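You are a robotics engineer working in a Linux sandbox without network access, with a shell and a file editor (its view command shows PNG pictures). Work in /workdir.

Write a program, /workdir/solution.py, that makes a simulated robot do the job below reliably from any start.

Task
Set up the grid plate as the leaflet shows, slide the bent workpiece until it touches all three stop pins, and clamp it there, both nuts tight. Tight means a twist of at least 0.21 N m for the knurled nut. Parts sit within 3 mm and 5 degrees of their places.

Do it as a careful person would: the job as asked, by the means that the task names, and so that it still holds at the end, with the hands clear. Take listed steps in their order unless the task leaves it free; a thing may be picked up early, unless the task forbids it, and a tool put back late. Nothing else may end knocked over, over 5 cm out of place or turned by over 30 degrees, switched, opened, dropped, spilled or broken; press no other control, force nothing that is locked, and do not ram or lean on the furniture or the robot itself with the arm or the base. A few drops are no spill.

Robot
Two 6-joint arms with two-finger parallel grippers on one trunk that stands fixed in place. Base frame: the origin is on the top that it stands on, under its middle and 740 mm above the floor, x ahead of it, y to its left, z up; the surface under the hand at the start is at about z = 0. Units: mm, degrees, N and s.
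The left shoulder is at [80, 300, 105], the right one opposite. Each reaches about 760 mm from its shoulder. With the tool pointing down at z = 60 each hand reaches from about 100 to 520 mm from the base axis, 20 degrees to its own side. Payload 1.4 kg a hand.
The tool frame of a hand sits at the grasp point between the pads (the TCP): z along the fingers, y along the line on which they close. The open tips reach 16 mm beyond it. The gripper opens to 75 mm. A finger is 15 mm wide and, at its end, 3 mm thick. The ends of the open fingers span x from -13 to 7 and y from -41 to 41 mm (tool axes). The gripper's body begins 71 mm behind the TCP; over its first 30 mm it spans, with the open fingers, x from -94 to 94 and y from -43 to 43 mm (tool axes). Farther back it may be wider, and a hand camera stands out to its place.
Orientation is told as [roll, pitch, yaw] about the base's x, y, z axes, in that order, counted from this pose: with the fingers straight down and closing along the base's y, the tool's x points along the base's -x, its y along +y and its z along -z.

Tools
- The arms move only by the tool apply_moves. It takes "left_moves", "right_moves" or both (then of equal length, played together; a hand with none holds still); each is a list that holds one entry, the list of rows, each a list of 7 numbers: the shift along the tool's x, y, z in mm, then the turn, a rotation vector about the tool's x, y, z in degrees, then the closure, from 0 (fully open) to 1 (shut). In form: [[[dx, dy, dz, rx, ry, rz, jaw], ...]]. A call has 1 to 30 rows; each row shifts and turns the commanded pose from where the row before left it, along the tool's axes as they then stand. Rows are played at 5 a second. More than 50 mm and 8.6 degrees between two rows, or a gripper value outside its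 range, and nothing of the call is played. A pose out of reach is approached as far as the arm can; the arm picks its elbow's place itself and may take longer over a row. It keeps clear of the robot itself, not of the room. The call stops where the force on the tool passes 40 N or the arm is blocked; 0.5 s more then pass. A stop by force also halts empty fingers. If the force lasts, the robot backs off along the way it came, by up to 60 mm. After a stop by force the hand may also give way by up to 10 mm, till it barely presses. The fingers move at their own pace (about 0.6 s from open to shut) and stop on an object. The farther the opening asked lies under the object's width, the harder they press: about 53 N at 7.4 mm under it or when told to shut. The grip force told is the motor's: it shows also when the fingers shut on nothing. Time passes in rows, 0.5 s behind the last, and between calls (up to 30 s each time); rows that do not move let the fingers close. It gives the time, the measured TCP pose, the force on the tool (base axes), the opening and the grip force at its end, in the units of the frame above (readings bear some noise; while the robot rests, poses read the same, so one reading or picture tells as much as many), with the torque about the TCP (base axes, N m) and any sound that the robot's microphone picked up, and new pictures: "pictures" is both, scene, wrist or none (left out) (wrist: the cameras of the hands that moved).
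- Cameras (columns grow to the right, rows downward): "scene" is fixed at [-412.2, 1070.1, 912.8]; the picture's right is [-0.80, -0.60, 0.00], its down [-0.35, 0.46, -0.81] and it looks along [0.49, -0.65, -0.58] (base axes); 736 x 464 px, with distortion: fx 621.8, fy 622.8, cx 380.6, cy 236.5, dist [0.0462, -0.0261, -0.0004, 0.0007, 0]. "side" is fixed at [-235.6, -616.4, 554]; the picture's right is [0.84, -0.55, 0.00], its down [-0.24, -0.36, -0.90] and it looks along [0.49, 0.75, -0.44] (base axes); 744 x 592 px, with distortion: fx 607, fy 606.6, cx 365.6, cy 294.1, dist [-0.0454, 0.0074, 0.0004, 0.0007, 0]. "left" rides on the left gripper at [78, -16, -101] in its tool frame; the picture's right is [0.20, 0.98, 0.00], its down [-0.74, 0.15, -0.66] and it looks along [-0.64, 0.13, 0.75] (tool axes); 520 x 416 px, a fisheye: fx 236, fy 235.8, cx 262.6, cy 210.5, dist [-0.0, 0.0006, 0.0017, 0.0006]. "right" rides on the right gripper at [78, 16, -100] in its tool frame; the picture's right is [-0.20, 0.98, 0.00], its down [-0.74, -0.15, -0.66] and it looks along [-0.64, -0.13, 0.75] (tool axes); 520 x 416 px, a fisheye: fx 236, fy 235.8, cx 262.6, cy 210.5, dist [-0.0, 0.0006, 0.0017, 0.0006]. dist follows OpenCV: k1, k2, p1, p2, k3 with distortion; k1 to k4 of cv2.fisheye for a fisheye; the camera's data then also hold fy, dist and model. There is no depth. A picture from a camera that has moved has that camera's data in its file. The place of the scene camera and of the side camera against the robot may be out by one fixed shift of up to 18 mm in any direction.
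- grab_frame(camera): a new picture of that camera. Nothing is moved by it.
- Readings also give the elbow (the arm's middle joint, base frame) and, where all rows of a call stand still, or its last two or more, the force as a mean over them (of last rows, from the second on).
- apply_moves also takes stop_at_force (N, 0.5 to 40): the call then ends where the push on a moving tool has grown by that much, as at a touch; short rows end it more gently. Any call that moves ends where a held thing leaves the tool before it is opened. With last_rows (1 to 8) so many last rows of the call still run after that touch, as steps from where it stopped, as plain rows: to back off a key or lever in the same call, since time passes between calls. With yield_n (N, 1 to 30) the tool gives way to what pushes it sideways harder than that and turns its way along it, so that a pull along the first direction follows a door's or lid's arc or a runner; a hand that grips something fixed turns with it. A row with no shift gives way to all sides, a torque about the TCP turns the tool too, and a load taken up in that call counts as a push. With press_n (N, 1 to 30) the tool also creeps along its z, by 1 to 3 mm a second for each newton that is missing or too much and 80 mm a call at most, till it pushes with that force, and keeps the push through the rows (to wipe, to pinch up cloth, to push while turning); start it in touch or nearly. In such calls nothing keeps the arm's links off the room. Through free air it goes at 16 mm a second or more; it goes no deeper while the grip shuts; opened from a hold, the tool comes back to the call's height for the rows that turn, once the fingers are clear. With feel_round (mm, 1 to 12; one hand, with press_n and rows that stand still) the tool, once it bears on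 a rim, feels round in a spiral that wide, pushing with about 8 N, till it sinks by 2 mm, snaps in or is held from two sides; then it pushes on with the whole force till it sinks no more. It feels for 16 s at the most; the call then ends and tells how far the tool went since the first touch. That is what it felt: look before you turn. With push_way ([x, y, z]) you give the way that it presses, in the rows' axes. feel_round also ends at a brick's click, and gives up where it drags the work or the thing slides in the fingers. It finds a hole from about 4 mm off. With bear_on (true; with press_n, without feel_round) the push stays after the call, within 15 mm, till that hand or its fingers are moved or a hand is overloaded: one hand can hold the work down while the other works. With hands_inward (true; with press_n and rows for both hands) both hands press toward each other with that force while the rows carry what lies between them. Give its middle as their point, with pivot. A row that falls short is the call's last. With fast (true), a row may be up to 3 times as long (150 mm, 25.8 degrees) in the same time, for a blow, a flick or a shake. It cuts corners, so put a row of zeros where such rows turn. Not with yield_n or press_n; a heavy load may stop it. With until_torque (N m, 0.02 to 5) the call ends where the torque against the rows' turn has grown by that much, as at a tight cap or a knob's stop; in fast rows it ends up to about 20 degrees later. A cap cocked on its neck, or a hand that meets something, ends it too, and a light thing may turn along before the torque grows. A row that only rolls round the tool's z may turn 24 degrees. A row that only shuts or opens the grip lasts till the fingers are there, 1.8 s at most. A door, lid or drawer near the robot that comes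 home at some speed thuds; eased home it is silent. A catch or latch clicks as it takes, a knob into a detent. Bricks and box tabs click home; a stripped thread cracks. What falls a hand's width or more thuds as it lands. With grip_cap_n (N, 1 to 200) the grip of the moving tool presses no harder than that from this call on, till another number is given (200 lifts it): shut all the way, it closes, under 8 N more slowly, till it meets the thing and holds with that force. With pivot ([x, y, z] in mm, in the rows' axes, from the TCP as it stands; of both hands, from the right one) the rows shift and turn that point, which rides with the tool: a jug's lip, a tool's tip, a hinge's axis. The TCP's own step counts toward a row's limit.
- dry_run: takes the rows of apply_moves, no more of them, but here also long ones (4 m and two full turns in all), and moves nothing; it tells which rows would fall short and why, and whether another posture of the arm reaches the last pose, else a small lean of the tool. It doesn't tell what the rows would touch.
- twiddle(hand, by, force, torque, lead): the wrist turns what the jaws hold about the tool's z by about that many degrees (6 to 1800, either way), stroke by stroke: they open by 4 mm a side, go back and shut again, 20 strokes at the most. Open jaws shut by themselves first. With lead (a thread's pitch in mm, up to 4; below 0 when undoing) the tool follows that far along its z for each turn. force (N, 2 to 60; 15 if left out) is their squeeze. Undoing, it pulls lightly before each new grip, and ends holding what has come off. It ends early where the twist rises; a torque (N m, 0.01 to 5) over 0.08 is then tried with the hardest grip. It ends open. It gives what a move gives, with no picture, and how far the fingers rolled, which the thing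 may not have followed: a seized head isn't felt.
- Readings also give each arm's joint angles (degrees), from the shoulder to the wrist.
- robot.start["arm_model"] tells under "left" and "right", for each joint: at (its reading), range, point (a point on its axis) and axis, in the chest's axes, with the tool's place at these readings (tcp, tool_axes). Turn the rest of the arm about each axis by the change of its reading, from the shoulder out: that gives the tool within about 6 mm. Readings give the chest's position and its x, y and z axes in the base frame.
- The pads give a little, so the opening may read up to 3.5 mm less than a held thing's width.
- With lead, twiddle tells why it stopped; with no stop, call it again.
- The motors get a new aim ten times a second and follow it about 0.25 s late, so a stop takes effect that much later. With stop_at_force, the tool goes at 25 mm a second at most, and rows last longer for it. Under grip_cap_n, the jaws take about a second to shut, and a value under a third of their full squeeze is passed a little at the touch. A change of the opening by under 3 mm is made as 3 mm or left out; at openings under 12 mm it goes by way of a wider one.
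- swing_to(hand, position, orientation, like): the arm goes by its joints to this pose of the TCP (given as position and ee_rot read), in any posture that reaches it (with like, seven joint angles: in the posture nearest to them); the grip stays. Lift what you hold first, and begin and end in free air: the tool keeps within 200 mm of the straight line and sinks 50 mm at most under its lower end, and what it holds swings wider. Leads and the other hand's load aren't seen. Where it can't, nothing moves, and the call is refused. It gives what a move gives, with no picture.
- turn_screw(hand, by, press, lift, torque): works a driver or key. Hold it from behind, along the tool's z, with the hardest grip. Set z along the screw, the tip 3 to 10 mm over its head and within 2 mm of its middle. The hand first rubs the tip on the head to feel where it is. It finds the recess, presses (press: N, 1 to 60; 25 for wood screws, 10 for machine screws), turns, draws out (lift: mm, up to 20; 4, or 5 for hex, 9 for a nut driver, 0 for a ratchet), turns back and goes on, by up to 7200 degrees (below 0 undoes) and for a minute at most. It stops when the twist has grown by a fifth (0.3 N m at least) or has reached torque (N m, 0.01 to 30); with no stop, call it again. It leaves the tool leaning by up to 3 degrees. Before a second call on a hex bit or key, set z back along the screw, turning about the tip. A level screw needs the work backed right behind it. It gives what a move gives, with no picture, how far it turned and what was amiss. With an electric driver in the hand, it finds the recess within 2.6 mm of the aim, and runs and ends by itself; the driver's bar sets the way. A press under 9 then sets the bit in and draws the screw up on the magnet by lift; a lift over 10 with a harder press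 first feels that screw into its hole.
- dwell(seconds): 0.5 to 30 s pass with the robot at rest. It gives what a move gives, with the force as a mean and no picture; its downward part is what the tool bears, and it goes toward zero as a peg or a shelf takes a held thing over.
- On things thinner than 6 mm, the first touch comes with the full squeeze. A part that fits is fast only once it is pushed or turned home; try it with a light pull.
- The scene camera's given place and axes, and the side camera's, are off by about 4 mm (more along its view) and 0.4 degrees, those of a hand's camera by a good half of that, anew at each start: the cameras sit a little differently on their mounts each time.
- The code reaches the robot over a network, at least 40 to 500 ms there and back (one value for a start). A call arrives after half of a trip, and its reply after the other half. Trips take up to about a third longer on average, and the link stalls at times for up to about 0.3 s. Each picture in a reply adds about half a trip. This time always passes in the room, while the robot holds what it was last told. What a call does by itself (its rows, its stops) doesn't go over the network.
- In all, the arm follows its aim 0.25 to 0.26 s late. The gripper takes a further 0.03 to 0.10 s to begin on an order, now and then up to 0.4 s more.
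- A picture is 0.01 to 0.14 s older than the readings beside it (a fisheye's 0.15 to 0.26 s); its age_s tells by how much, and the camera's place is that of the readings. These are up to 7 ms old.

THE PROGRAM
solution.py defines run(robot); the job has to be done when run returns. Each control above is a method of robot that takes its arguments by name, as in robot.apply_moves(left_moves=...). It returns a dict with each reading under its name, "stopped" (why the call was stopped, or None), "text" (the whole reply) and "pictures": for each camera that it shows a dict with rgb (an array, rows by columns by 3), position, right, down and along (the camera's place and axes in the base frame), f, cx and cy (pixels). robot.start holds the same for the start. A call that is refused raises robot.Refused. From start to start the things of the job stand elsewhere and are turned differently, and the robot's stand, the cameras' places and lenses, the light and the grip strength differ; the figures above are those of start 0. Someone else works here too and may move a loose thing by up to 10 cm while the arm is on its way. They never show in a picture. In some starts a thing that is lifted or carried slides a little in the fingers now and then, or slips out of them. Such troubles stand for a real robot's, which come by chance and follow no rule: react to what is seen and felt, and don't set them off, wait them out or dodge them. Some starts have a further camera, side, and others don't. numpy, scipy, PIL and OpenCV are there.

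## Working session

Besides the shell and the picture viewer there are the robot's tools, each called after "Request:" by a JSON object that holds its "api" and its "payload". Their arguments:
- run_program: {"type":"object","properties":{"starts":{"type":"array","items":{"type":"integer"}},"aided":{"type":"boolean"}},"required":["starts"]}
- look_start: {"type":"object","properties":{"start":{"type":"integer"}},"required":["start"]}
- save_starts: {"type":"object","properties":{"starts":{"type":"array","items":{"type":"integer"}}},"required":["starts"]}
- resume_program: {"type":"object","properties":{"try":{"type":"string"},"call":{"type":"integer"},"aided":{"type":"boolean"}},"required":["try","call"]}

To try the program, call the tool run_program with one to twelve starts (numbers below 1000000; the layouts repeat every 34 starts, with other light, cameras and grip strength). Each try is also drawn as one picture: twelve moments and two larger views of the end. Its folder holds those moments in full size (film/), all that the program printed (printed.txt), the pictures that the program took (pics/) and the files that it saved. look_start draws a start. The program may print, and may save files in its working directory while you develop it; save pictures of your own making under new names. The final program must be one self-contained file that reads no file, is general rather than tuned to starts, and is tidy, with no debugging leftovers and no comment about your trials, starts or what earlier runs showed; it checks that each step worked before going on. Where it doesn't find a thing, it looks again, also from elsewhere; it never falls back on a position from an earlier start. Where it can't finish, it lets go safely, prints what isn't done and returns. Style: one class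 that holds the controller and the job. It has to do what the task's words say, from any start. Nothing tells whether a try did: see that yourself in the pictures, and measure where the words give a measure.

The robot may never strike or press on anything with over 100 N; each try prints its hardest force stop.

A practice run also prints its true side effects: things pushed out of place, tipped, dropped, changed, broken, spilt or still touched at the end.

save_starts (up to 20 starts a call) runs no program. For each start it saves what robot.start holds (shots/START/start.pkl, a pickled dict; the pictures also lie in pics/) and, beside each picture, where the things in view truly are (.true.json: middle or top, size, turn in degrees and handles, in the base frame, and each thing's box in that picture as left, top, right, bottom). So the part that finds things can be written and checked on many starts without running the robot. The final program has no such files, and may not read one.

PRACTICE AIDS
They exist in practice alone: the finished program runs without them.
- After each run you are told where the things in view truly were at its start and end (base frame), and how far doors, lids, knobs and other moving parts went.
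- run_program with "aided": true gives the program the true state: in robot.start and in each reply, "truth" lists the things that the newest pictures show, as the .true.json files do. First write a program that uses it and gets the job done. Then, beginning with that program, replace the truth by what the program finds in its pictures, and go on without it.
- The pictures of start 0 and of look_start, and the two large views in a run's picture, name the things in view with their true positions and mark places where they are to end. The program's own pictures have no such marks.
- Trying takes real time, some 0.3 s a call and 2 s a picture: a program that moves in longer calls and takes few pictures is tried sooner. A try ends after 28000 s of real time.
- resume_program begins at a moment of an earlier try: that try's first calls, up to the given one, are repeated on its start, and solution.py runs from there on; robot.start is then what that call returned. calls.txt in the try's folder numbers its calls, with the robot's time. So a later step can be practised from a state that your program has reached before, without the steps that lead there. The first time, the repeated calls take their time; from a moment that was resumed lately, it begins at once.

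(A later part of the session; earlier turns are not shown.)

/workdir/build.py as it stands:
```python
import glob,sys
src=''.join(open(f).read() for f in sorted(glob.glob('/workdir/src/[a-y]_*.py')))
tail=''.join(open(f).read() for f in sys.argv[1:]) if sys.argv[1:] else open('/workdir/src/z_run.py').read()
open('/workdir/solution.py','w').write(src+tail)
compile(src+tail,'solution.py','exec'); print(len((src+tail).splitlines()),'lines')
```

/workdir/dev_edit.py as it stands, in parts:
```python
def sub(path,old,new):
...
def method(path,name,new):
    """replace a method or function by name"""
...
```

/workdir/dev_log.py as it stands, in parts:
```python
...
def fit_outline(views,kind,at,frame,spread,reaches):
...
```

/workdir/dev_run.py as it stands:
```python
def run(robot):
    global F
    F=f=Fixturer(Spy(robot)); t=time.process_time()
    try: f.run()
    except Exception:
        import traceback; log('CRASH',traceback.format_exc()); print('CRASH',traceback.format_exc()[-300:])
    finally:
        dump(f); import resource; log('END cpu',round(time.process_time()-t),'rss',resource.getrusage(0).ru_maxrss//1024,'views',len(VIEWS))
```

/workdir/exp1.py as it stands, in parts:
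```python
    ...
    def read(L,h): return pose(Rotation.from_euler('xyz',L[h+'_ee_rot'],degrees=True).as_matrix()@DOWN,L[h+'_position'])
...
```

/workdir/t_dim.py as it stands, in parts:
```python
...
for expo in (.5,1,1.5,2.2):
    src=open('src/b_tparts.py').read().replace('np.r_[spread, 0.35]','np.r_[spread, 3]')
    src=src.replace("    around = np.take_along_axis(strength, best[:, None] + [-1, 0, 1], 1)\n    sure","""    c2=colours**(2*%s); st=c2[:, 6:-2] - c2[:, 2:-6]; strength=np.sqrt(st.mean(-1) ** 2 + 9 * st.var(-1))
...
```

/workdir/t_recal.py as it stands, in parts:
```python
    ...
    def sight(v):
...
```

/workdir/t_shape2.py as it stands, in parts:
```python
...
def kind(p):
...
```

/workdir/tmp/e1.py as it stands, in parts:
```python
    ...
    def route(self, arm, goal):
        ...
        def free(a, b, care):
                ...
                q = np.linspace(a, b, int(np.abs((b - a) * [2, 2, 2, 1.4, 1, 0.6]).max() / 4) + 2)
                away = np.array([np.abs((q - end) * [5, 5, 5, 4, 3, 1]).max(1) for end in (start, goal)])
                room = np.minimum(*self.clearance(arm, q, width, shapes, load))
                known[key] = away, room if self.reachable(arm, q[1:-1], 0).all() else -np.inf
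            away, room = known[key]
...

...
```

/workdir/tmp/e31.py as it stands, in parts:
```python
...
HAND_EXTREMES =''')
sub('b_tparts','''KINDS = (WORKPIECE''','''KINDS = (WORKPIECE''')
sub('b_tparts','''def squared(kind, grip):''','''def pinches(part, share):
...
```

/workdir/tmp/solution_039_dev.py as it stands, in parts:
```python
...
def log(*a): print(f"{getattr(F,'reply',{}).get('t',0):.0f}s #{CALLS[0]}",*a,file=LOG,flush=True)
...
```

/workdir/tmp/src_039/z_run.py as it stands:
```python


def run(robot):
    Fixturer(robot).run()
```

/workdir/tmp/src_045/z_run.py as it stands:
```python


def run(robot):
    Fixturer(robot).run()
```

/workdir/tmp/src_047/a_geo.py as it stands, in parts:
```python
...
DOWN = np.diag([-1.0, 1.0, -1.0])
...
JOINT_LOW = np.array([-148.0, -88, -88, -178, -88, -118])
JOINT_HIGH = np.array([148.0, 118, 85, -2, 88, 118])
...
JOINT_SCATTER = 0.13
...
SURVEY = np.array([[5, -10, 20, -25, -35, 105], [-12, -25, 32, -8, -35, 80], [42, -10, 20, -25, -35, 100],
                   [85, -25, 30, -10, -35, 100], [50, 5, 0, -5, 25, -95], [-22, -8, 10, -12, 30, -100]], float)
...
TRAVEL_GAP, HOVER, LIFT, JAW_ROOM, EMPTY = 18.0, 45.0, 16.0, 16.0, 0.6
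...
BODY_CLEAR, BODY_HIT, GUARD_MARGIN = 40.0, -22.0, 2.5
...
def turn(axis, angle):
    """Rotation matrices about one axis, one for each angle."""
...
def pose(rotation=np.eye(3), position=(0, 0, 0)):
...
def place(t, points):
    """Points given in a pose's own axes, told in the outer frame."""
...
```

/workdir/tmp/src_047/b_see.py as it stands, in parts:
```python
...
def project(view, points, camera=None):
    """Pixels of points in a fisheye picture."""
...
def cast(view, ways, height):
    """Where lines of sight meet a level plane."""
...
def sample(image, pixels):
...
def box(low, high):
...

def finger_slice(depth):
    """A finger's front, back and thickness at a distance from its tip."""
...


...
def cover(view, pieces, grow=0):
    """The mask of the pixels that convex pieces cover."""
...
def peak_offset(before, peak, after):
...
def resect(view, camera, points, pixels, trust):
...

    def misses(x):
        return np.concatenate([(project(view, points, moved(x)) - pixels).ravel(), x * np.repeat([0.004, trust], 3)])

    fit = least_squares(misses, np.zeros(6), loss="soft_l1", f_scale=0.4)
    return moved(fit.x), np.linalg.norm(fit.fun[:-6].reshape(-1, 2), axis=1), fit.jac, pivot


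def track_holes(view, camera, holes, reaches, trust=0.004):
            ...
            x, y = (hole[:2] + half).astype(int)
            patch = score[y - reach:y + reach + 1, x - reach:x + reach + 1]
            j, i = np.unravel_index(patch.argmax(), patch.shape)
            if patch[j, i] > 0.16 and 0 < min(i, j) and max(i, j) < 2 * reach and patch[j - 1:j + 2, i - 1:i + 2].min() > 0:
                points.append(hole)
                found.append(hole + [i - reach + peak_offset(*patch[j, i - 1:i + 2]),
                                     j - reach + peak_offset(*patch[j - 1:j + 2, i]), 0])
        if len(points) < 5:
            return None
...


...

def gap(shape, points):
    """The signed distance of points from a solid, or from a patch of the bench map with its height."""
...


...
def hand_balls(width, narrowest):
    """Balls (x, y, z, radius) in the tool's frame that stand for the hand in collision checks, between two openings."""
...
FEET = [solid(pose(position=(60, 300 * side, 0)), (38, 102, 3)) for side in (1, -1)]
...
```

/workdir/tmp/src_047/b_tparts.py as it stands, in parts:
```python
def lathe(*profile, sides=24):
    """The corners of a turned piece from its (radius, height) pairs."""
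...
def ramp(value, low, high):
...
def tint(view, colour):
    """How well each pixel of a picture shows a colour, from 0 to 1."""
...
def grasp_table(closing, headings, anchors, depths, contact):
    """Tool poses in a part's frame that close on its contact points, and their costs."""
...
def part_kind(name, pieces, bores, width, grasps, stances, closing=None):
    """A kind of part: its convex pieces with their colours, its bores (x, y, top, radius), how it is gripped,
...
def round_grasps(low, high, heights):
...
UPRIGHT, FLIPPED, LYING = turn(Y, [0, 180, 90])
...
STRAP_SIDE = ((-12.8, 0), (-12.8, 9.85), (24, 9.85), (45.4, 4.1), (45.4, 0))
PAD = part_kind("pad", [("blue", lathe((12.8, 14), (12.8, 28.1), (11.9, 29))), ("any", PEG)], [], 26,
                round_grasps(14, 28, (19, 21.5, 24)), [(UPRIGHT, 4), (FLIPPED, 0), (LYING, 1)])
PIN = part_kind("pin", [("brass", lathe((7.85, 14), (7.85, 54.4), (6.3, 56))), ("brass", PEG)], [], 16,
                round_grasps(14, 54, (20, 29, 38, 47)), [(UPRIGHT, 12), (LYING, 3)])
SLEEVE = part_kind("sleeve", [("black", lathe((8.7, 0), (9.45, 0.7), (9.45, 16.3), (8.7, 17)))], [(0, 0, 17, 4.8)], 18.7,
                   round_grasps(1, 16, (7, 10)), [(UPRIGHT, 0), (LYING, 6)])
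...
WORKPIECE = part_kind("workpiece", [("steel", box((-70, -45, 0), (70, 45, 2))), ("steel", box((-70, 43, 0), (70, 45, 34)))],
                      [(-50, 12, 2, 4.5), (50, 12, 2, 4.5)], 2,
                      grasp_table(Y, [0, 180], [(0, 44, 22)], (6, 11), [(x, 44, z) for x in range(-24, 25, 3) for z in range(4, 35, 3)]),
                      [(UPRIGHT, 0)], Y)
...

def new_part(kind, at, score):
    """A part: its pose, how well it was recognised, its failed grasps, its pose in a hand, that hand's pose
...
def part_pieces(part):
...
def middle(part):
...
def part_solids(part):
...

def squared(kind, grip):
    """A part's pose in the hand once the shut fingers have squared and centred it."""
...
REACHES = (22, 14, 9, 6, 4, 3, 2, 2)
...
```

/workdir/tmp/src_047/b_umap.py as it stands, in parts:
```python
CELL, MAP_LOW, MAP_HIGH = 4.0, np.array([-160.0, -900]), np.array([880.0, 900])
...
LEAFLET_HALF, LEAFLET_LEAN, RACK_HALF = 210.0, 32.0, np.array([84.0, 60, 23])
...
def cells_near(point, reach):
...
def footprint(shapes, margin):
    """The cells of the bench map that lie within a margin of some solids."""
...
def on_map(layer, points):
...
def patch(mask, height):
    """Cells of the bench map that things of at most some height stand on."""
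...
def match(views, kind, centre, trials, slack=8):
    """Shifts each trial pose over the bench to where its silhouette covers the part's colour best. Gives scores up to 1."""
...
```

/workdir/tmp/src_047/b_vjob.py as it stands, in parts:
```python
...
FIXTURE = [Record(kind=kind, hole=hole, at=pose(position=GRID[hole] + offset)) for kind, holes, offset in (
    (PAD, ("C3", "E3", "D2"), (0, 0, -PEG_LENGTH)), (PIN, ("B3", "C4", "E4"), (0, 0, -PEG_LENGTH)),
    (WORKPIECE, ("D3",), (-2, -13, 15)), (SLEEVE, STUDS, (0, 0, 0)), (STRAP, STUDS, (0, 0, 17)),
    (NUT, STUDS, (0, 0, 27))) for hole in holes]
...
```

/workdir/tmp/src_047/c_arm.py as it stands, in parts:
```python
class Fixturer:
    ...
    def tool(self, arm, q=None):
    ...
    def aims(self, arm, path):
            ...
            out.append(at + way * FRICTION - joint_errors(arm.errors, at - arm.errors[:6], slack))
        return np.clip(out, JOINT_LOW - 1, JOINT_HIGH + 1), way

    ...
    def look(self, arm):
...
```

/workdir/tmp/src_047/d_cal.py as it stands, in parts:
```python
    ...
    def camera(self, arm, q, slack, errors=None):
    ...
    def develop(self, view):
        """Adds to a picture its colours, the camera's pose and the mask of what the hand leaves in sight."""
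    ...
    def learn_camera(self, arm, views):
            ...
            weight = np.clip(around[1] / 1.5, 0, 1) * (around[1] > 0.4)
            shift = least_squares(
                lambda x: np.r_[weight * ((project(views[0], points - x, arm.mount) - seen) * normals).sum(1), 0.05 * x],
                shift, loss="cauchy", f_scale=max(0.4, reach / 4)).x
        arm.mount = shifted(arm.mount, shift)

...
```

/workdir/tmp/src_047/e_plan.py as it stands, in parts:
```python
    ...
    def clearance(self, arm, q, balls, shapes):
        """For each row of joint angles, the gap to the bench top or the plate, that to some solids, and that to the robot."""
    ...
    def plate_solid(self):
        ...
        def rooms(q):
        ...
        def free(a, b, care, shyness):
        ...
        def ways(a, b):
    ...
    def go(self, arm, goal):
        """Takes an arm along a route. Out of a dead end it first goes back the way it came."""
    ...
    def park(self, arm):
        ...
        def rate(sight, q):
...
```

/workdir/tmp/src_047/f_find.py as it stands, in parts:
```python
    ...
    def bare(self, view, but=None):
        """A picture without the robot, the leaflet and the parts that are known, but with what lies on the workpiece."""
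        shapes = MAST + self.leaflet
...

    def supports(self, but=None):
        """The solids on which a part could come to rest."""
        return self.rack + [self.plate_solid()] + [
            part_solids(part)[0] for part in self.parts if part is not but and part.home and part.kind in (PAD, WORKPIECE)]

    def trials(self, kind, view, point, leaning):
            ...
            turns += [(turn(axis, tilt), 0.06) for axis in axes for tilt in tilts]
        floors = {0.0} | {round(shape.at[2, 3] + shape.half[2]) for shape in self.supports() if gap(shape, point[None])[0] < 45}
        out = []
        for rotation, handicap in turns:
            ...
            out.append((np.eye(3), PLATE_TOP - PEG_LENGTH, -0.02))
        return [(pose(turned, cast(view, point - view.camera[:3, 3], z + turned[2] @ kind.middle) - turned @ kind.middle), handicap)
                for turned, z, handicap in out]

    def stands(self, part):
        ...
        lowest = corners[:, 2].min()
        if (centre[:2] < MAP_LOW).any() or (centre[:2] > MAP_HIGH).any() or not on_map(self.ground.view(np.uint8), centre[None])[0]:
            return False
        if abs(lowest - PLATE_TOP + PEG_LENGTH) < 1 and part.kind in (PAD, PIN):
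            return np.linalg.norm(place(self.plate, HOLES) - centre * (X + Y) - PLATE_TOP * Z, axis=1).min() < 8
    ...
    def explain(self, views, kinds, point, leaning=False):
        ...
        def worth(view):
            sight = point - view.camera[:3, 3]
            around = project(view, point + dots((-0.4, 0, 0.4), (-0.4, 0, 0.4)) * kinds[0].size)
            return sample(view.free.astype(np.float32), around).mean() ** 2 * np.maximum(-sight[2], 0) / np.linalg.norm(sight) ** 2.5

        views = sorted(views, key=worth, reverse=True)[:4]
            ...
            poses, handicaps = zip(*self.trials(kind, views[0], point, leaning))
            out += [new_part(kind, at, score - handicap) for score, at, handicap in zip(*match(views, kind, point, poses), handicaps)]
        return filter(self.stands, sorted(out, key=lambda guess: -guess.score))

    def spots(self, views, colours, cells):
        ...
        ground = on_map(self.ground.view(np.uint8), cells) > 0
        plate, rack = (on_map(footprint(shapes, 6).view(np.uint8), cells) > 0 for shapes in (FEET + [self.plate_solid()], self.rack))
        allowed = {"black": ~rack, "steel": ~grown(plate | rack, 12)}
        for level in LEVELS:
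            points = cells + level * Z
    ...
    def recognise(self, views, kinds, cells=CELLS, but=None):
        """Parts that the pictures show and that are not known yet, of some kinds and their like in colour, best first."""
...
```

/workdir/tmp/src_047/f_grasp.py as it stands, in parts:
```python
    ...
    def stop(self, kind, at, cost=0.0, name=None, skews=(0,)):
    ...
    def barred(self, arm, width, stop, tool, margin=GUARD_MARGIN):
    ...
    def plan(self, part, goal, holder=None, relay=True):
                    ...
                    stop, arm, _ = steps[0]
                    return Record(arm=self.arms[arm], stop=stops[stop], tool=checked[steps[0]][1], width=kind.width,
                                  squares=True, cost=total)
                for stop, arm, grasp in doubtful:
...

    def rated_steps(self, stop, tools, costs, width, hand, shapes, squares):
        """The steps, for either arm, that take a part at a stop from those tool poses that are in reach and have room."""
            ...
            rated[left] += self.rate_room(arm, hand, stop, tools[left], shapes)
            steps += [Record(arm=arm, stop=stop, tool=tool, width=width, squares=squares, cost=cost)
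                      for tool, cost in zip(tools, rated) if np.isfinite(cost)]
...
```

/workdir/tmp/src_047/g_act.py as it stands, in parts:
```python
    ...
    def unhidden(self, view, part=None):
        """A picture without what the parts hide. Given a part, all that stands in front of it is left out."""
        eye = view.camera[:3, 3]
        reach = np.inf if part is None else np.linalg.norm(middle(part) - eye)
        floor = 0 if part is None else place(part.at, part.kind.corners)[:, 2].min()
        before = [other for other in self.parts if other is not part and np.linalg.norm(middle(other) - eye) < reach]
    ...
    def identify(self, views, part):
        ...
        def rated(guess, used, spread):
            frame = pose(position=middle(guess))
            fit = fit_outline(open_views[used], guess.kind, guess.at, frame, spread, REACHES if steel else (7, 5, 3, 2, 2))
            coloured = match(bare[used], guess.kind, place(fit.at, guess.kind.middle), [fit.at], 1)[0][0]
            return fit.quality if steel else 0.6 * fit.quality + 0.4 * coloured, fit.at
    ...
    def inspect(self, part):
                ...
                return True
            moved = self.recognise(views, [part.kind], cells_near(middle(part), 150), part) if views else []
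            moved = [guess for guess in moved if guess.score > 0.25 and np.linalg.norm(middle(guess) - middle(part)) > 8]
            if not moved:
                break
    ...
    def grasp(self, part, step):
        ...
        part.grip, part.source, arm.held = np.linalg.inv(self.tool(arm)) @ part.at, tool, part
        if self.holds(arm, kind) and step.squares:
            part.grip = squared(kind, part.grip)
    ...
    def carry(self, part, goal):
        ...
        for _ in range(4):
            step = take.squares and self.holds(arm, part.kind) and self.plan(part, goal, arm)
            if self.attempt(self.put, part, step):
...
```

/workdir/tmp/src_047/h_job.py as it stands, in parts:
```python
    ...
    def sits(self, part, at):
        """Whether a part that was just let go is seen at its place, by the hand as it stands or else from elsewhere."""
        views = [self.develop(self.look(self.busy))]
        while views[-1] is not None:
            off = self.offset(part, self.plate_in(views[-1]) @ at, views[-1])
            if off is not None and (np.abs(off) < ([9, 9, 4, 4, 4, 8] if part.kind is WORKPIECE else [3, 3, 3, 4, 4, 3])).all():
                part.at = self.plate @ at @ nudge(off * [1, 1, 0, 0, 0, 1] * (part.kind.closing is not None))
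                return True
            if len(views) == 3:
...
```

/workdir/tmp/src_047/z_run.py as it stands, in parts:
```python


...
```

```bash
cd /workdir && cat > tmp/e33.py <<'E'
from dev_edit import *
sub('c_arm','np.clip(out, JOINT_LOW - 1, JOINT_HIGH + 1)','np.clip(out, JOINT_LOW + 0.4, JOINT_HIGH - 0.4)')
sub('b_tparts','''def squared(kind, grip):''','''def squares(kind, grip):
    """Whether fingers that shut on a part at a pose in the hand turn it square to them."""
    way = grip[1, :3]
    along = np.hypot(*way[:2]) if kind.closing is None else abs(way @ kind.closing)
    return along > (0.4 if kind in (PIN, WORKPIECE) else 0.8)


def squared(kind, grip):''')
sub('g_act','if self.holds(arm, kind) and step.squares:','if self.holds(arm, kind) and squares(kind, part.grip):')
sub('g_act','step = take.squares and self.holds','step = take.firm and self.holds')
sub('f_grasp','''tool=checked[steps[0]][1], width=kind.width,
                                  squares=True, cost=total)''','''tool=checked[steps[0]][1], width=kind.width,
                                  firm=True, cost=total)''')
sub('f_grasp','def rated_steps(self, stop, tools, costs, width, hand, shapes, squares):','def rated_steps(self, stop, tools, costs, width, hand, shapes, firm):')
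sub('f_grasp','width=width, squares=squares, cost=cost)','width=width, firm=firm, cost=cost)')
method('h_job','run','''
    def withdraw(self, arm):
        """Sets down what a hand carries, or lets go of what it grips, and parks it."""
        if arm.held:
            self.set_aside(arm)
        elif arm.jaw == 1:
            self.let_go(arm)
        self.park(arm)

    def run(self):
        try:
            self.work()
            print("The workpiece is clamped against its three pins and both nuts are tight.")
        except Exception as trouble:
            done = [part.home for part in self.parts]
            left = ", ".join(f"{entry.kind.name} at {entry.hole}" for entry in FIXTURE if entry not in done)
            print(f"Not done: {trouble}. Not in place: {left or 'nothing'}. The workpiece is not clamped.")
        for arm in sorted(self.arms, key=lambda arm: arm is not self.busy):
            self.withdraw(arm)
''')
E
PYTHONPATH=. python tmp/e33.py && python build.py && awk 'length>120 {print FILENAME":"FNR": "$0}' src/[a-e]*.py | sed 's/src\///'
```

```text
2184 lines
a_geo.py:162:         out = out + np.multiply.outer(errors[14 + joint] * (np.cross(Z, moment) * axes[..., joint, :]).sum(-1), np.eye(6)[joint])
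b_see.py:34:     return view.camera[:3, 3] + ways * (height - view.camera[2, 3]) / np.minimum(ways[..., 2:], -0.02 * np.abs(ways).max())
b_see.py:115:             if patch[j, i] > 0.16 and 0 < min(i, j) and max(i, j) < 2 * reach and patch[j - 1:j + 2, i - 1:i + 2].min() > 0:
b_see.py:161:     rim = np.array([[x, y, 0] for x in np.linspace(-1, 1, 13) for y in np.linspace(-1, 1, 9) if max(abs(x), abs(y)) == 1])
b_tparts.py:61:                   hand=hand_balls(width + JAW_ROOM, width), colour=pieces[0][0], size=np.linalg.norm(np.ptp(corners, axis=0)),
b_tparts.py:77: SLEEVE = part_kind("sleeve", [("black", lathe((8.7, 0), (9.45, 0.7), (9.45, 16.3), (8.7, 17)))], [(0, 0, 17, 4.8)], 18.7,
b_tparts.py:79: NUT = part_kind("nut", [("black", lathe((14.7, 5), (14.7, 17))), ("black", lathe((8, 0), (8, 5)))], [(0, 0, 17, 4.2)], 29.5,
b_tparts.py:81: STRAP = part_kind("strap", [("orange", np.array([[x, y, z] for x in (-10.75, 10.75) for y, z in STRAP_SIDE]))], [(0, 0, 9.85, 4.65)], 22,
b_tparts.py:85: WORKPIECE = part_kind("workpiece", [("steel", box((-70, -45, 0), (70, 45, 2))), ("steel", box((-70, 43, 0), (70, 45, 34)))],
b_tparts.py:87:                       grasp_table(Y, [0, 180], [(0, 44, 22)], (6, 11), [(x, 44, z) for x in range(-24, 25, 3) for z in range(4, 35, 3)]),
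b_tparts.py:182:             yield np.linalg.norm((tools - tool)[:, :3, 3], axis=1), np.einsum("nij,ij->n", tools[:, :3, :3], tool[:3, :3])
b_tparts.py:186:     """Tool poses that have a spot along a part between their tips, how wide the part is there, and how deep they bite."""
b_tparts.py:189:     tools = pose(PINCHES, place(part.at, kind.middle + share * spans * (spans == spans.max()))) @ pose(position=(-1, 0, -13))
b_umap.py:55:         seen = (sample(view.free.view(np.uint8), pixels) > 0) * (sight[..., 2] < -0.33 * distance) * (300 / distance) ** 2
b_umap.py:73:     """The leaflet on its stand: a white face that leans back from a straight foot with free bench before and beside it."""
b_umap.py:93:     rim = np.array([[x, y, 0] for x in np.linspace(-1, 1, 9) for y in np.linspace(-1, 1, 7) if max(abs(x), abs(y)) == 1])
b_umap.py:94:     terms = [(layer, rim * (RACK_HALF + side * step)) for layer, side in ((black, -1), (1 - black, 1)) for step in (2, 8)]
b_umap.py:117:     """Shifts each trial pose over the bench to where its silhouette covers the part's colour best. Gives scores up to 1."""
c_arm.py:82:         fine = np.vstack([np.linspace(a, b, 24, endpoint=False) for a, b in zip(stations, stations[1:])] + [stations[-1]])
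c_arm.py:117:                 choices.append((np.sum((miss - used @ change) ** 2) + np.sum((JOINT_SCATTER * used) ** 2), code, change))
d_cal.py:22:         view.mat_light = np.median(view.light[view.mat & view.free]) if (view.mat & view.free).sum() > 500 else np.log(70)
d_cal.py:56:                 lambda x: np.r_[weight * ((project(views[0], points - x, arm.mount) - seen) * normals).sum(1), 0.05 * x],
d_cal.py:93:         """Uses a picture for the calibration if it shows enough of the plate to name its holes. Tells whether it does."""
d_cal.py:100:             names = [(score - bool(arm.sightings) * np.linalg.norm((expected @ np.linalg.inv(camera))[:3, 3]) / 5, camera)
e_plan.py:15:         """For each row of joint angles, the gap to the bench top or the plate, that to some solids, and that to the robot."""
e_plan.py:64:         """Stations of a free way by the joints to a goal, or None. A way with less room is taken if there is no other."""
e_plan.py:76:                 known[key] = np.array([np.abs((q - end) * [5, 5, 5, 4, 3, 1]).max(1) for end in (start, goal)]), *rooms(q)
e_plan.py:135:         """Free poses from which a hand's camera sees a point, best first. rate(lines of sight, joints) is their cost."""
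e_plan.py:136:         turns = np.array(np.meshgrid(np.arange(-180, 180, 15), np.arange(-60, 36, 12), np.arange(-45, 46, 15))).reshape(3, -1)
e_plan.py:160:         """A picture of a point at about a slant from above, from another side than earlier ones. None if no arm gets there."""
```

```bash
cd /workdir && cat > tmp/e34.py <<'E'
from dev_edit import *
sub('a_geo','''        out = out + np.multiply.outer(errors[14 + joint] * (np.cross(Z, moment) * axes[..., joint, :]).sum(-1), np.eye(6)[joint])
''','''        torque = (np.cross(Z, moment) * axes[..., joint, :]).sum(-1)
        out = out + np.multiply.outer(errors[14 + joint] * torque, np.eye(6)[joint])
''')
sub('b_see','''    return view.camera[:3, 3] + ways * (height - view.camera[2, 3]) / np.minimum(ways[..., 2:], -0.02 * np.abs(ways).max())
''','''    eye = view.camera[:3, 3]
    return eye + ways * (height - eye[2]) / np.minimum(ways[..., 2:], -0.02 * np.abs(ways).max())
''')
sub('b_see','''            patch = score[y - reach:y + reach + 1, x - reach:x + reach + 1]
            j, i = np.unravel_index(patch.argmax(), patch.shape)
            if patch[j, i] > 0.16 and 0 < min(i, j) and max(i, j) < 2 * reach and patch[j - 1:j + 2, i - 1:i + 2].min() > 0:
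                points.append(hole)
                found.append(hole + [i - reach + peak_offset(*patch[j, i - 1:i + 2]),
                                     j - reach + peak_offset(*patch[j - 1:j + 2, i]), 0])
''','''            window = score[y - reach:y + reach + 1, x - reach:x + reach + 1]
            j, i = np.unravel_index(window.argmax(), window.shape)
            peak = window[j - 1:j + 2, i - 1:i + 2]
            if window[j, i] > 0.16 and peak.shape == (3, 3) and peak.min() > 0:
                points.append(hole)
                found.append(hole + [i - reach + peak_offset(*peak[1]), j - reach + peak_offset(*peak[:, 1]), 0])
''')
sub('b_see','''def finger_slice(depth):''','''def border(across, along):
    """Points round the square from -1 to 1, so many on its sides."""
    points = np.array([[x, y, 0] for x in np.linspace(-1, 1, across) for y in np.linspace(-1, 1, along)])
    return points[np.abs(points).max(1) == 1]


def finger_slice(depth):''')
sub('b_see','''    rim = np.array([[x, y, 0] for x in np.linspace(-1, 1, 13) for y in np.linspace(-1, 1, 9) if max(abs(x), abs(y)) == 1])
''','''    rim = border(13, 9)
''')
sub('b_umap','''    rim = np.array([[x, y, 0] for x in np.linspace(-1, 1, 9) for y in np.linspace(-1, 1, 7) if max(abs(x), abs(y)) == 1])
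    terms = [(layer, rim * (RACK_HALF + side * step)) for layer, side in ((black, -1), (1 - black, 1)) for step in (2, 8)]
''','''    terms = [(layer, border(9, 7) * (RACK_HALF + side * step))
             for layer, side in ((black, -1), (1 - black, 1)) for step in (2, 8)]
''')
sub('b_tparts','''                  hand=hand_balls(width + JAW_ROOM, width), colour=pieces[0][0], size=np.linalg.norm(np.ptp(corners, axis=0)),
                  anchor=grasps[0][:, :3, 3].mean(0), middle=(pieces[0][1].min(0) + pieces[0][1].max(0)) / 2,
''','''                  hand=hand_balls(width + JAW_ROOM, width), colour=pieces[0][0], anchor=grasps[0][:, :3, 3].mean(0),
                  size=np.linalg.norm(np.ptp(corners, axis=0)), middle=(pieces[0][1].min(0) + pieces[0][1].max(0)) / 2,
''')
s=open('src/b_tparts.py').read()
a=s.index('SLEEVE = part_kind'); b=s.index('def new_part')
s=s[:a]+'''SLEEVE = part_kind("sleeve", [("black", lathe((8.7, 0), (9.45, 0.7), (9.45, 16.3), (8.7, 17)))],
                   [(0, 0, 17, 4.8)], 18.7, round_grasps(1, 16, (7, 10)), [(UPRIGHT, 0), (LYING, 6)])
NUT = part_kind("nut", [("black", lathe((14.7, 5), (14.7, 17))), ("black", lathe((8, 0), (8, 5)))],
                [(0, 0, 17, 4.2)], 29.5, round_grasps(5, 17, (11,)), [(UPRIGHT, 0), (FLIPPED, 0), (LYING, 3)])
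STRAP = part_kind("strap", [("orange", np.array([[x, y, z] for x in (-10.75, 10.75) for y, z in STRAP_SIDE]))],
                  [(0, 0, 9.85, 4.65)], 22,
                  grasp_table(X, [90, -90], [(0, 3, 5)], (2, 3, 4.5, 7),
                              [(0, y, z) for y in range(-12, 23, 2) for z in range(1, 10, 2)]),
                  [(UPRIGHT, 0), (FLIPPED, 0), (turn(X, 90), 6)], X)
WORKPIECE = part_kind("workpiece",
                      [("steel", box((-70, -45, 0), (70, 45, 2))), ("steel", box((-70, 43, 0), (70, 45, 34)))],
                      [(-50, 12, 2, 4.5), (50, 12, 2, 4.5)], 2,
                      grasp_table(Y, [0, 180], [(0, 44, 22)], (6, 11),
                                  [(x, 44, z) for x in range(-24, 25, 3) for z in range(4, 35, 3)]),
                      [(UPRIGHT, 0)], Y)
KINDS = (WORKPIECE, PAD, PIN, STRAP, NUT, SLEEVE)
PINCHES = (turn(Z, np.arange(0, 360, 10))[:, None, None] @ turn(X, np.arange(-24, 25, 12))[:, None]
           @ turn(Y, np.arange(-62, 41, 6)) @ DOWN).reshape(-1, 3, 3)


'''+s[b:]
open('src/b_tparts.py','w').write(s)
sub('b_tparts','''            yield np.linalg.norm((tools - tool)[:, :3, 3], axis=1), np.einsum("nij,ij->n", tools[:, :3, :3], tool[:3, :3])
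''','''            yield np.linalg.norm((tools - tool)[:, :3, 3], axis=1), (tools * tool)[:, :3, :3].sum((1, 2))
''')
sub('b_tparts','''"""Tool poses that have a spot along a part between their tips, how wide the part is there, and how deep they bite."""''',
 '''"""Tool poses with a spot along a part between their tips, how wide the part is there, and how deep they bite."""''')
sub('b_tparts','''    tools = pose(PINCHES, place(part.at, kind.middle + share * spans * (spans == spans.max()))) @ pose(position=(-1, 0, -13))
''','''    spot = place(part.at, kind.middle + share * spans * (spans == spans.max()))
    tools = pose(PINCHES, spot) @ pose(position=(-1, 0, -13))
''')
sub('b_umap','''        seen = (sample(view.free.view(np.uint8), pixels) > 0) * (sight[..., 2] < -0.33 * distance) * (300 / distance) ** 2
''','''        steep = sight[..., 2] < -0.33 * distance
        seen = (sample(view.free.view(np.uint8), pixels) > 0) * steep * (300 / distance) ** 2
''')
sub('b_umap','''"""The leaflet on its stand: a white face that leans back from a straight foot with free bench before and beside it."""''',
 '''"""The leaflet's stand: a white face that leans back from a straight foot with free bench before and beside it."""''')
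sub('b_umap','''"""Shifts each trial pose over the bench to where its silhouette covers the part's colour best. Gives scores up to 1."""''',
 '''"""Scores up to 1 for trial poses, each shifted to where its silhouette covers the part's colour best."""''')
sub('c_arm','''        fine = np.vstack([np.linspace(a, b, 24, endpoint=False) for a, b in zip(stations, stations[1:])] + [stations[-1]])
''','''        legs = [np.linspace(a, b, 24, endpoint=False) for a, b in zip(stations, stations[1:])]
        fine = np.vstack([*legs, stations[-1]])
''')
sub('c_arm','''                choices.append((np.sum((miss - used @ change) ** 2) + np.sum((JOINT_SCATTER * used) ** 2), code, change))
''','''                remains = np.sum((miss - used @ change) ** 2) + np.sum((JOINT_SCATTER * used) ** 2)
                choices.append((remains, code, change))
''')
sub('d_cal','''        view.mat_light = np.median(view.light[view.mat & view.free]) if (view.mat & view.free).sum() > 500 else np.log(70)
''','''        on_mat = view.light[view.mat & view.free]
        view.mat_light = np.median(on_mat) if len(on_mat) > 500 else np.log(70)
''')
sub('d_cal','''            shift = least_squares(
                lambda x: np.r_[weight * ((project(views[0], points - x, arm.mount) - seen) * normals).sum(1), 0.05 * x],
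                shift, loss="cauchy", f_scale=max(0.4, reach / 4)).x
''','''
            def misses(x):
                across = ((project(views[0], points - x, arm.mount) - seen) * normals).sum(1)
                return np.r_[weight * across, 0.05 * x]

            shift = least_squares(misses, shift, loss="cauchy", f_scale=max(0.4, reach / 4)).x
''')
sub('d_cal','''"""Uses a picture for the calibration if it shows enough of the plate to name its holes. Tells whether it does."""''',
 '''"""Calibrates with a picture if it shows enough of the plate to name its holes. Tells whether it does."""''')
sub('d_cal','''            names = [(score - bool(arm.sightings) * np.linalg.norm((expected @ np.linalg.inv(camera))[:3, 3]) / 5, camera)
''','''            trust = 0.2 if arm.sightings else 0
            names = [(score - trust * np.linalg.norm((expected @ np.linalg.inv(camera))[:3, 3]), camera)
''')
sub('e_plan','''"""For each row of joint angles, the gap to the bench top or the plate, that to some solids, and that to the robot."""''',
 '''"""For each row of joint angles, the gaps to the bench top or the plate, to some solids, and to the robot."""''')
sub('e_plan','''"""Stations of a free way by the joints to a goal, or None. A way with less room is taken if there is no other."""''',
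 '''"""Stations of a free way by the joints to a goal, or None. A narrow way is taken if there is no other."""''')
sub('e_plan','''                known[key] = np.array([np.abs((q - end) * [5, 5, 5, 4, 3, 1]).max(1) for end in (start, goal)]), *rooms(q)
''','''                away = np.array([np.abs((q - end) * [5, 5, 5, 4, 3, 1]).max(1) for end in (start, goal)])
                known[key] = away, *rooms(q)
''')
sub('e_plan','''"""Free poses from which a hand's camera sees a point, best first. rate(lines of sight, joints) is their cost."""''',
 '''"""Free poses from which a hand's camera sees a point, by their cost rate(lines of sight, joints)."""''')
sub('e_plan','''        turns = np.array(np.meshgrid(np.arange(-180, 180, 15), np.arange(-60, 36, 12), np.arange(-45, 46, 15))).reshape(3, -1)
        rotations = turn(Z, turns[0]) @ turn(Y, turns[1]) @ turn(X, turns[2]) @ DOWN
''','''        yaws, pitches, rolls = np.meshgrid(np.arange(-180, 180, 15), np.arange(-60, 36, 12), np.arange(-45, 46, 15))
        rotations = (turn(Z, yaws) @ turn(Y, pitches) @ turn(X, rolls) @ DOWN).reshape(-1, 3, 3)
''')
sub('e_plan','''"""A picture of a point at about a slant from above, from another side than earlier ones. None if no arm gets there."""''',
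 '''"""A picture of a point at about a slant from above, from another side than earlier ones, or None."""''')

sub('f_find','''"""A picture without the robot, the leaflet and the parts that are known, but with what lies on the workpiece."""''',
 '''"""A picture without the robot, the leaflet and the known parts, but with what lies on the workpiece."""''')
sub('f_find','''        return self.rack + [self.plate_solid()] + [
            part_solids(part)[0] for part in self.parts if part is not but and part.home and part.kind in (PAD, WORKPIECE)]
''','''        level = [part for part in self.parts if part.home and part.kind in (PAD, WORKPIECE)]
        return self.rack + [self.plate_solid()] + [part_solids(part)[0] for part in level]
''')
sub('f_find','def supports(self, but=None):','def supports(self):')
sub('f_find','''        floors = {0.0} | {round(shape.at[2, 3] + shape.half[2]) for shape in self.supports() if gap(shape, point[None])[0] < 45}
''','''        near = [shape for shape in self.supports() if gap(shape, point[None])[0] < 45]
        floors = {0.0} | {round(shape.at[2, 3] + shape.half[2]) for shape in near}
''')
sub('f_find','''        return [(pose(turned, cast(view, point - view.camera[:3, 3], z + turned[2] @ kind.middle) - turned @ kind.middle), handicap)
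                for turned, z, handicap in out]
''','''        sight = point - view.camera[:3, 3]
        return [(pose(turned, cast(view, sight, z + turned[2] @ kind.middle) - turned @ kind.middle), handicap)
                for turned, z, handicap in out]
''')
sub('f_find','''        if (centre[:2] < MAP_LOW).any() or (centre[:2] > MAP_HIGH).any() or not on_map(self.ground.view(np.uint8), centre[None])[0]:
            return False
''','''        mapped = (MAP_LOW <= centre[:2]).all() and (centre[:2] <= MAP_HIGH).all()
        if not mapped or not on_map(self.ground.view(np.uint8), centre[None])[0]:
            return False
''')
sub('f_find','''            return sample(view.free.astype(np.float32), around).mean() ** 2 * np.maximum(-sight[2], 0) / np.linalg.norm(sight) ** 2.5
''','''            in_sight = sample(view.free.astype(np.float32), around).mean()
            return in_sight ** 2 * np.maximum(-sight[2], 0) / np.linalg.norm(sight) ** 2.5
''')
sub('f_find','''            out += [new_part(kind, at, score - handicap) for score, at, handicap in zip(*match(views, kind, point, poses), handicaps)]
''','''            scores, poses = match(views, kind, point, poses)
            out += [new_part(kind, at, score) for at, score in zip(poses, scores - handicaps)]
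''')
sub('f_find','''        plate, rack = (on_map(footprint(shapes, 6).view(np.uint8), cells) > 0 for shapes in (FEET + [self.plate_solid()], self.rack))
''','''        plate, rack = (on_map(footprint(shapes, 6).view(np.uint8), cells) > 0
                       for shapes in (FEET + [self.plate_solid()], self.rack))
''')
E
PYTHONPATH=. python tmp/e34.py && python build.py && grep -n "supports(" src/*.py dev_*.py | cut -c1-140; awk 'length>120 {print FILENAME":"FNR": "$0}' src/*.py | sed 's/src\///'
```

```text
2209 lines
src/f_find.py:19:    def supports(self):
src/f_find.py:30:        near = [shape for shape in self.supports() if gap(shape, point[None])[0] < 45]
src/f_find.py:46:        corners, centre, supports = place(part.at, part.kind.corners), middle(part), self.supports()
f_find.py:92:         return {colour: [point for _, point in sorted(found, key=lambda entry: -entry[0])] for colour, found in out.items()}
f_find.py:95:         """Parts that the pictures show and that are not known yet, of some kinds and their like in colour, best first."""
f_find.py:100:                 if not any(sample(view.free * tint(view, colour), project(view, point[None]))[0] > 0.2 for view in left):
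f_grasp.py:36:         chosen = {np.argmin(np.linalg.norm(spots - wish, axis=1) - 3 * np.minimum(room, 60)) for wish in wishes if len(spots)}
f_grasp.py:47:         """The cost of tool poses at a stop, as far as the arm's reach, the bench, earlier failures and barred poses go."""
f_grasp.py:72:             below, beside, body = self.clearance(arm, q[:, good].reshape(-1, 6), hand, shapes).reshape(3, len(q), -1).min(1)
f_grasp.py:73:             tight = 1.5 * ramp(below, 3, 0.5) + 6 * ramp(beside, 14, 1.5) ** 2 + 6 * ramp(body, BODY_CLEAR, BODY_HIT) ** 2
f_grasp.py:95:         stops = [goal] + ([] if holder else [self.stop(kind, part.at, np.inf, skews=(0, 15, -15, 30, -30) if loose else (0,))])
f_grasp.py:122:                     doubtful = [key for key in steps if self.barred(self.arms[key[1]], kind.width, stops[key[0]], checked[key][1])]
f_grasp.py:133:         """The steps, for either arm, that take a part at a stop from those tool poses that are in reach and have room."""
f_grasp.py:156:                 steps += self.rated_steps(stop, tools[fitting], costs, width, hand_balls(width + JAW_ROOM, width), shapes, False)
f_grasp.py:160:         """A step that takes the workpiece askew by an end of its flange, for when its middle is out of reach. Or None."""
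g_act.py:10:         hidden = cover(view, [piece for other in before for piece in part_pieces(other) if piece[:, 2].max() > floor + 4], 2)
g_act.py:12:             walls = [shape for shape in self.rack + [self.plate_solid()] if middle(part)[2] < shape.at[2, 3] + shape.half[2]]
g_act.py:21:         trials += [(frame @ move @ np.linalg.inv(frame) @ part.at, REACHES[-6:], 0.05 + 0.3 * abs(move[0, 2])) for move in moves]
g_act.py:39:         slips = [pose(turn(Y, angle), -slide * tool[2, :3] * (X + Z)) for angle in (0, 15, -15, 30, -30) for slide in range(0, 25, 6)]
g_act.py:62:             fit = fit_outline(open_views[used], guess.kind, guess.at, frame, spread, REACHES if steel else (7, 5, 3, 2, 2))
g_act.py:72:                 guesses += [new_part(WORKPIECE, part.at @ pose(turn(Z, yaw), at), 0) for at in around for yaw in (0, 14, -14)]
g_act.py:105:             moved = [guess for guess in moved if guess.score > 0.25 and np.linalg.norm(middle(guess) - middle(part)) > 8]
g_act.py:135:         """Things that may be loose parts of a kind: one just fallen, known ones, ones near where it was lost, ones anywhere."""
g_act.py:138:             return sorted(loose, key=lambda part: (part.tries + (part.kind is not kind), not self.on_plate(part.at), -part.score))
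g_act.py:235:         self.settle(arm, shifted(tool, (stop.rise - 8) * Z), part.kind.middle @ part.grip[:3, :3].T + part.grip[:3, 3], 1.5, 2)
g_act.py:239:         """Lowers a held part into its hole or over its stud. While it bears on the rim, it is tried farther and farther aside,
h_job.py:21:                 been = np.array([sighting.q for sighting in arm.sightings] + [view.q for view in views if view.arm is arm][len(SURVEY):] + [arm.q])
h_job.py:51:             if off is not None and (np.abs(off) < ([9, 9, 4, 4, 4, 8] if part.kind is WORKPIECE else [3, 3, 3, 4, 4, 3])).all():
```

```bash
cd /workdir && cat > tmp/e35.py <<'E'
from dev_edit import *
sub('f_find','''        return {colour: [point for _, point in sorted(found, key=lambda entry: -entry[0])] for colour, found in out.items()}
''','''        return {colour: [point for _, point in sorted(out[colour], key=lambda entry: -entry[0])] for colour in colours}
''')
sub('f_find','''"""Parts that the pictures show and that are not known yet, of some kinds and their like in colour, best first."""''',
'''"""Parts in the pictures that are not known yet, of some kinds and their like in colour, best first."""''')
sub('f_find','''                if not any(sample(view.free * tint(view, colour), project(view, point[None]))[0] > 0.2 for view in left):
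''','''                if max(sample(view.free * tint(view, colour), project(view, point[None]))[0] for view in left) <= 0.2:
''')
sub('f_grasp','''        chosen = {np.argmin(np.linalg.norm(spots - wish, axis=1) - 3 * np.minimum(room, 60)) for wish in wishes if len(spots)}
''','''        chosen = {np.argmin(np.linalg.norm(spots - wish, axis=1) - 3 * np.minimum(room, 60))
                  for wish in wishes if len(spots)}
''')
sub('f_grasp','''"""The cost of tool poses at a stop, as far as the arm's reach, the bench, earlier failures and barred poses go."""''',
'''"""The cost of tool poses at a stop, by the arm's reach, the bench, earlier failures and barred poses."""''')
sub('f_grasp','''            below, beside, body = self.clearance(arm, q[:, good].reshape(-1, 6), hand, shapes).reshape(3, len(q), -1).min(1)
            tight = 1.5 * ramp(below, 3, 0.5) + 6 * ramp(beside, 14, 1.5) ** 2 + 6 * ramp(body, BODY_CLEAR, BODY_HIT) ** 2
''','''            gaps = self.clearance(arm, q[:, good].reshape(-1, 6), hand, shapes)
            below, beside, body = gaps.reshape(3, len(q), -1).min(1)
            tight = (1.5 * ramp(below, 3, 0.5) + 6 * ramp(beside, 14, 1.5) ** 2
                     + 6 * ramp(body, BODY_CLEAR, BODY_HIT) ** 2)
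''')
sub('f_grasp','''        stops = [goal] + ([] if holder else [self.stop(kind, part.at, np.inf, skews=(0, 15, -15, 30, -30) if loose else (0,))])
''','''        skews = (0, 15, -15, 30, -30) if loose else (0,)
        stops = [goal] if holder else [goal, self.stop(kind, part.at, np.inf, skews=skews)]
''')
sub('f_grasp','''                    doubtful = [key for key in steps if self.barred(self.arms[key[1]], kind.width, stops[key[0]], checked[key][1])]
''','''                    doubtful = [(stop, arm, grasp) for stop, arm, grasp in steps
                                if self.barred(self.arms[arm], kind.width, stops[stop], checked[stop, arm, grasp][1])]
''')
sub('f_grasp','''"""The steps, for either arm, that take a part at a stop from those tool poses that are in reach and have room."""''',
'''"""Steps for either arm that take a part at a stop, from those tool poses that are in reach and have room.
        Only a firm grip is good for more than setting the part aside."""''')
sub('f_grasp','''                steps += self.rated_steps(stop, tools[fitting], costs, width, hand_balls(width + JAW_ROOM, width), shapes, False)
''','''                hand = hand_balls(width + JAW_ROOM, width)
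                steps += self.rated_steps(stop, tools[fitting], costs, width, hand, shapes, False)
''')
sub('f_grasp','''"""A step that takes the workpiece askew by an end of its flange, for when its middle is out of reach. Or None."""''',
'''"""A step that takes the workpiece askew by an end of its flange, if its middle is out of reach. Or None."""''')
sub('g_act','''        hidden = cover(view, [piece for other in before for piece in part_pieces(other) if piece[:, 2].max() > floor + 4], 2)
        if part is not None:
            walls = [shape for shape in self.rack + [self.plate_solid()] if middle(part)[2] < shape.at[2, 3] + shape.half[2]]
''','''        pieces = [piece for other in before for piece in part_pieces(other) if piece[:, 2].max() > floor + 4]
        hidden = cover(view, pieces, 2)
        if part is not None:
            walls = [shape for shape in self.rack + [self.plate_solid()] if middle(part)[2] < top_of(shape)]
''')
sub('f_find','round(shape.at[2, 3] + shape.half[2])','round(top_of(shape))')
sub('f_find','''        near = [shape for shape in self.supports() if gap(shape, point[None])[0] < 45]
        floors = {0.0} | {round(top_of(shape)) for shape in near}
''','''        floors = {0.0} | {round(top_of(shape)) for shape in self.supports() if gap(shape, point[None])[0] < 45}
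''')
sub('b_see','''def gap(shape, points):''','''def top_of(shape):
    return shape.at[2, 3] + shape.half[2]


def gap(shape, points):''')
sub('g_act','''        trials += [(frame @ move @ np.linalg.inv(frame) @ part.at, REACHES[-6:], 0.05 + 0.3 * abs(move[0, 2])) for move in moves]
''','''        trials += [(frame @ move @ np.linalg.inv(frame) @ part.at, REACHES[-6:], 0.05 + 0.3 * abs(move[0, 2]))
                   for move in moves]
''')
sub('g_act','''        slips = [pose(turn(Y, angle), -slide * tool[2, :3] * (X + Z)) for angle in (0, 15, -15, 30, -30) for slide in range(0, 25, 6)]
''','''        slips = [pose(turn(Y, angle), -slide * tool[2, :3] * (X + Z))
                 for angle in (0, 15, -15, 30, -30) for slide in range(0, 25, 6)]
''')
sub('g_act','''            frame = pose(position=middle(guess))
            fit = fit_outline(open_views[used], guess.kind, guess.at, frame, spread, REACHES if steel else (7, 5, 3, 2, 2))
''','''            frame, reaches = pose(position=middle(guess)), REACHES if steel else (7, 5, 3, 2, 2)
            fit = fit_outline(open_views[used], guess.kind, guess.at, frame, spread, reaches)
''')
sub('g_act','''                guesses += [new_part(WORKPIECE, part.at @ pose(turn(Z, yaw), at), 0) for at in around for yaw in (0, 14, -14)]
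''','''                guesses += [new_part(WORKPIECE, part.at @ pose(turn(Z, yaw), at), 0)
                            for at in around for yaw in (0, 14, -14)]
''')
sub('g_act','''            moved = self.recognise(views, [part.kind], cells_near(middle(part), 150), part) if views else []
            moved = [guess for guess in moved if guess.score > 0.25 and np.linalg.norm(middle(guess) - middle(part)) > 8]
''','''            near = self.recognise(views, [part.kind], cells_near(middle(part), 150), part) if views else []
            moved = [guess for guess in near if guess.score > 0.25 and np.linalg.norm(middle(guess) - middle(part)) > 8]
''')
sub('g_act','''"""Things that may be loose parts of a kind: one just fallen, known ones, ones near where it was lost, ones anywhere."""''',
'''"""Things that may be loose parts of a kind: one that just fell, known ones, ones near where one was lost,
        and then ones anywhere on the bench."""''')
sub('g_act','''            return sorted(loose, key=lambda part: (part.tries + (part.kind is not kind), not self.on_plate(part.at), -part.score))
''','''            return sorted(loose, key=lambda part: (part.tries + (part.kind is not kind),
                                                   not self.on_plate(part.at), -part.score))
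''')
sub('g_act','part.kind.middle @ part.grip[:3, :3].T + part.grip[:3, 3], 1.5, 2)','place(part.grip, part.kind.middle), 1.5, 2)')
sub('g_act','''        """Lowers a held part into its hole or over its stud. While it bears on the rim, it is tried farther and farther aside,
        mostly along the camera's line of sight, where the pictures tell least. If it bears too early, it hangs lower.
        A strap is not pushed home, as its nose would drag the workpiece."""''',
'''        """Lowers a held part into its hole or over its stud. While it bears on the rim, it is tried farther and
        farther aside, mostly along the camera's line of sight, where the pictures tell least. If it bears too early,
        it hangs lower. A strap is not pushed home, as its nose would drag the workpiece."""''')
sub('h_job','''                been = np.array([sighting.q for sighting in arm.sightings] + [view.q for view in views if view.arm is arm][len(SURVEY):] + [arm.q])
''','''                aimed = [view for view in views if view.arm is arm][len(SURVEY):]
                been = np.array([record.q for record in [*arm.sightings, *aimed, arm]])
''')
sub('h_job','''        views = [self.develop(self.look(self.busy))]
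        while views[-1] is not None:
            off = self.offset(part, self.plate_in(views[-1]) @ at, views[-1])
            if off is not None and (np.abs(off) < ([9, 9, 4, 4, 4, 8] if part.kind is WORKPIECE else [3, 3, 3, 4, 4, 3])).all():
''','''        views = [self.develop(self.look(self.busy))]
        leeway = [9, 9, 4, 4, 4, 8] if part.kind is WORKPIECE else [3, 3, 3, 4, 4, 3]
        while views[-1] is not None:
            off = self.offset(part, self.plate_in(views[-1]) @ at, views[-1])
            if off is not None and (np.abs(off) < leeway).all():
''')
E
PYTHONPATH=. python tmp/e35.py && python build.py && python lint.py | grep -v "unused local"; awk 'length>120 {print FILENAME":"FNR": "$0}' src/*.py | sed 's/src\///'; python build.py dev_log.py dev_run.py
```

```text
2227 lines
2227 lines; longest 120
2304 lines
```

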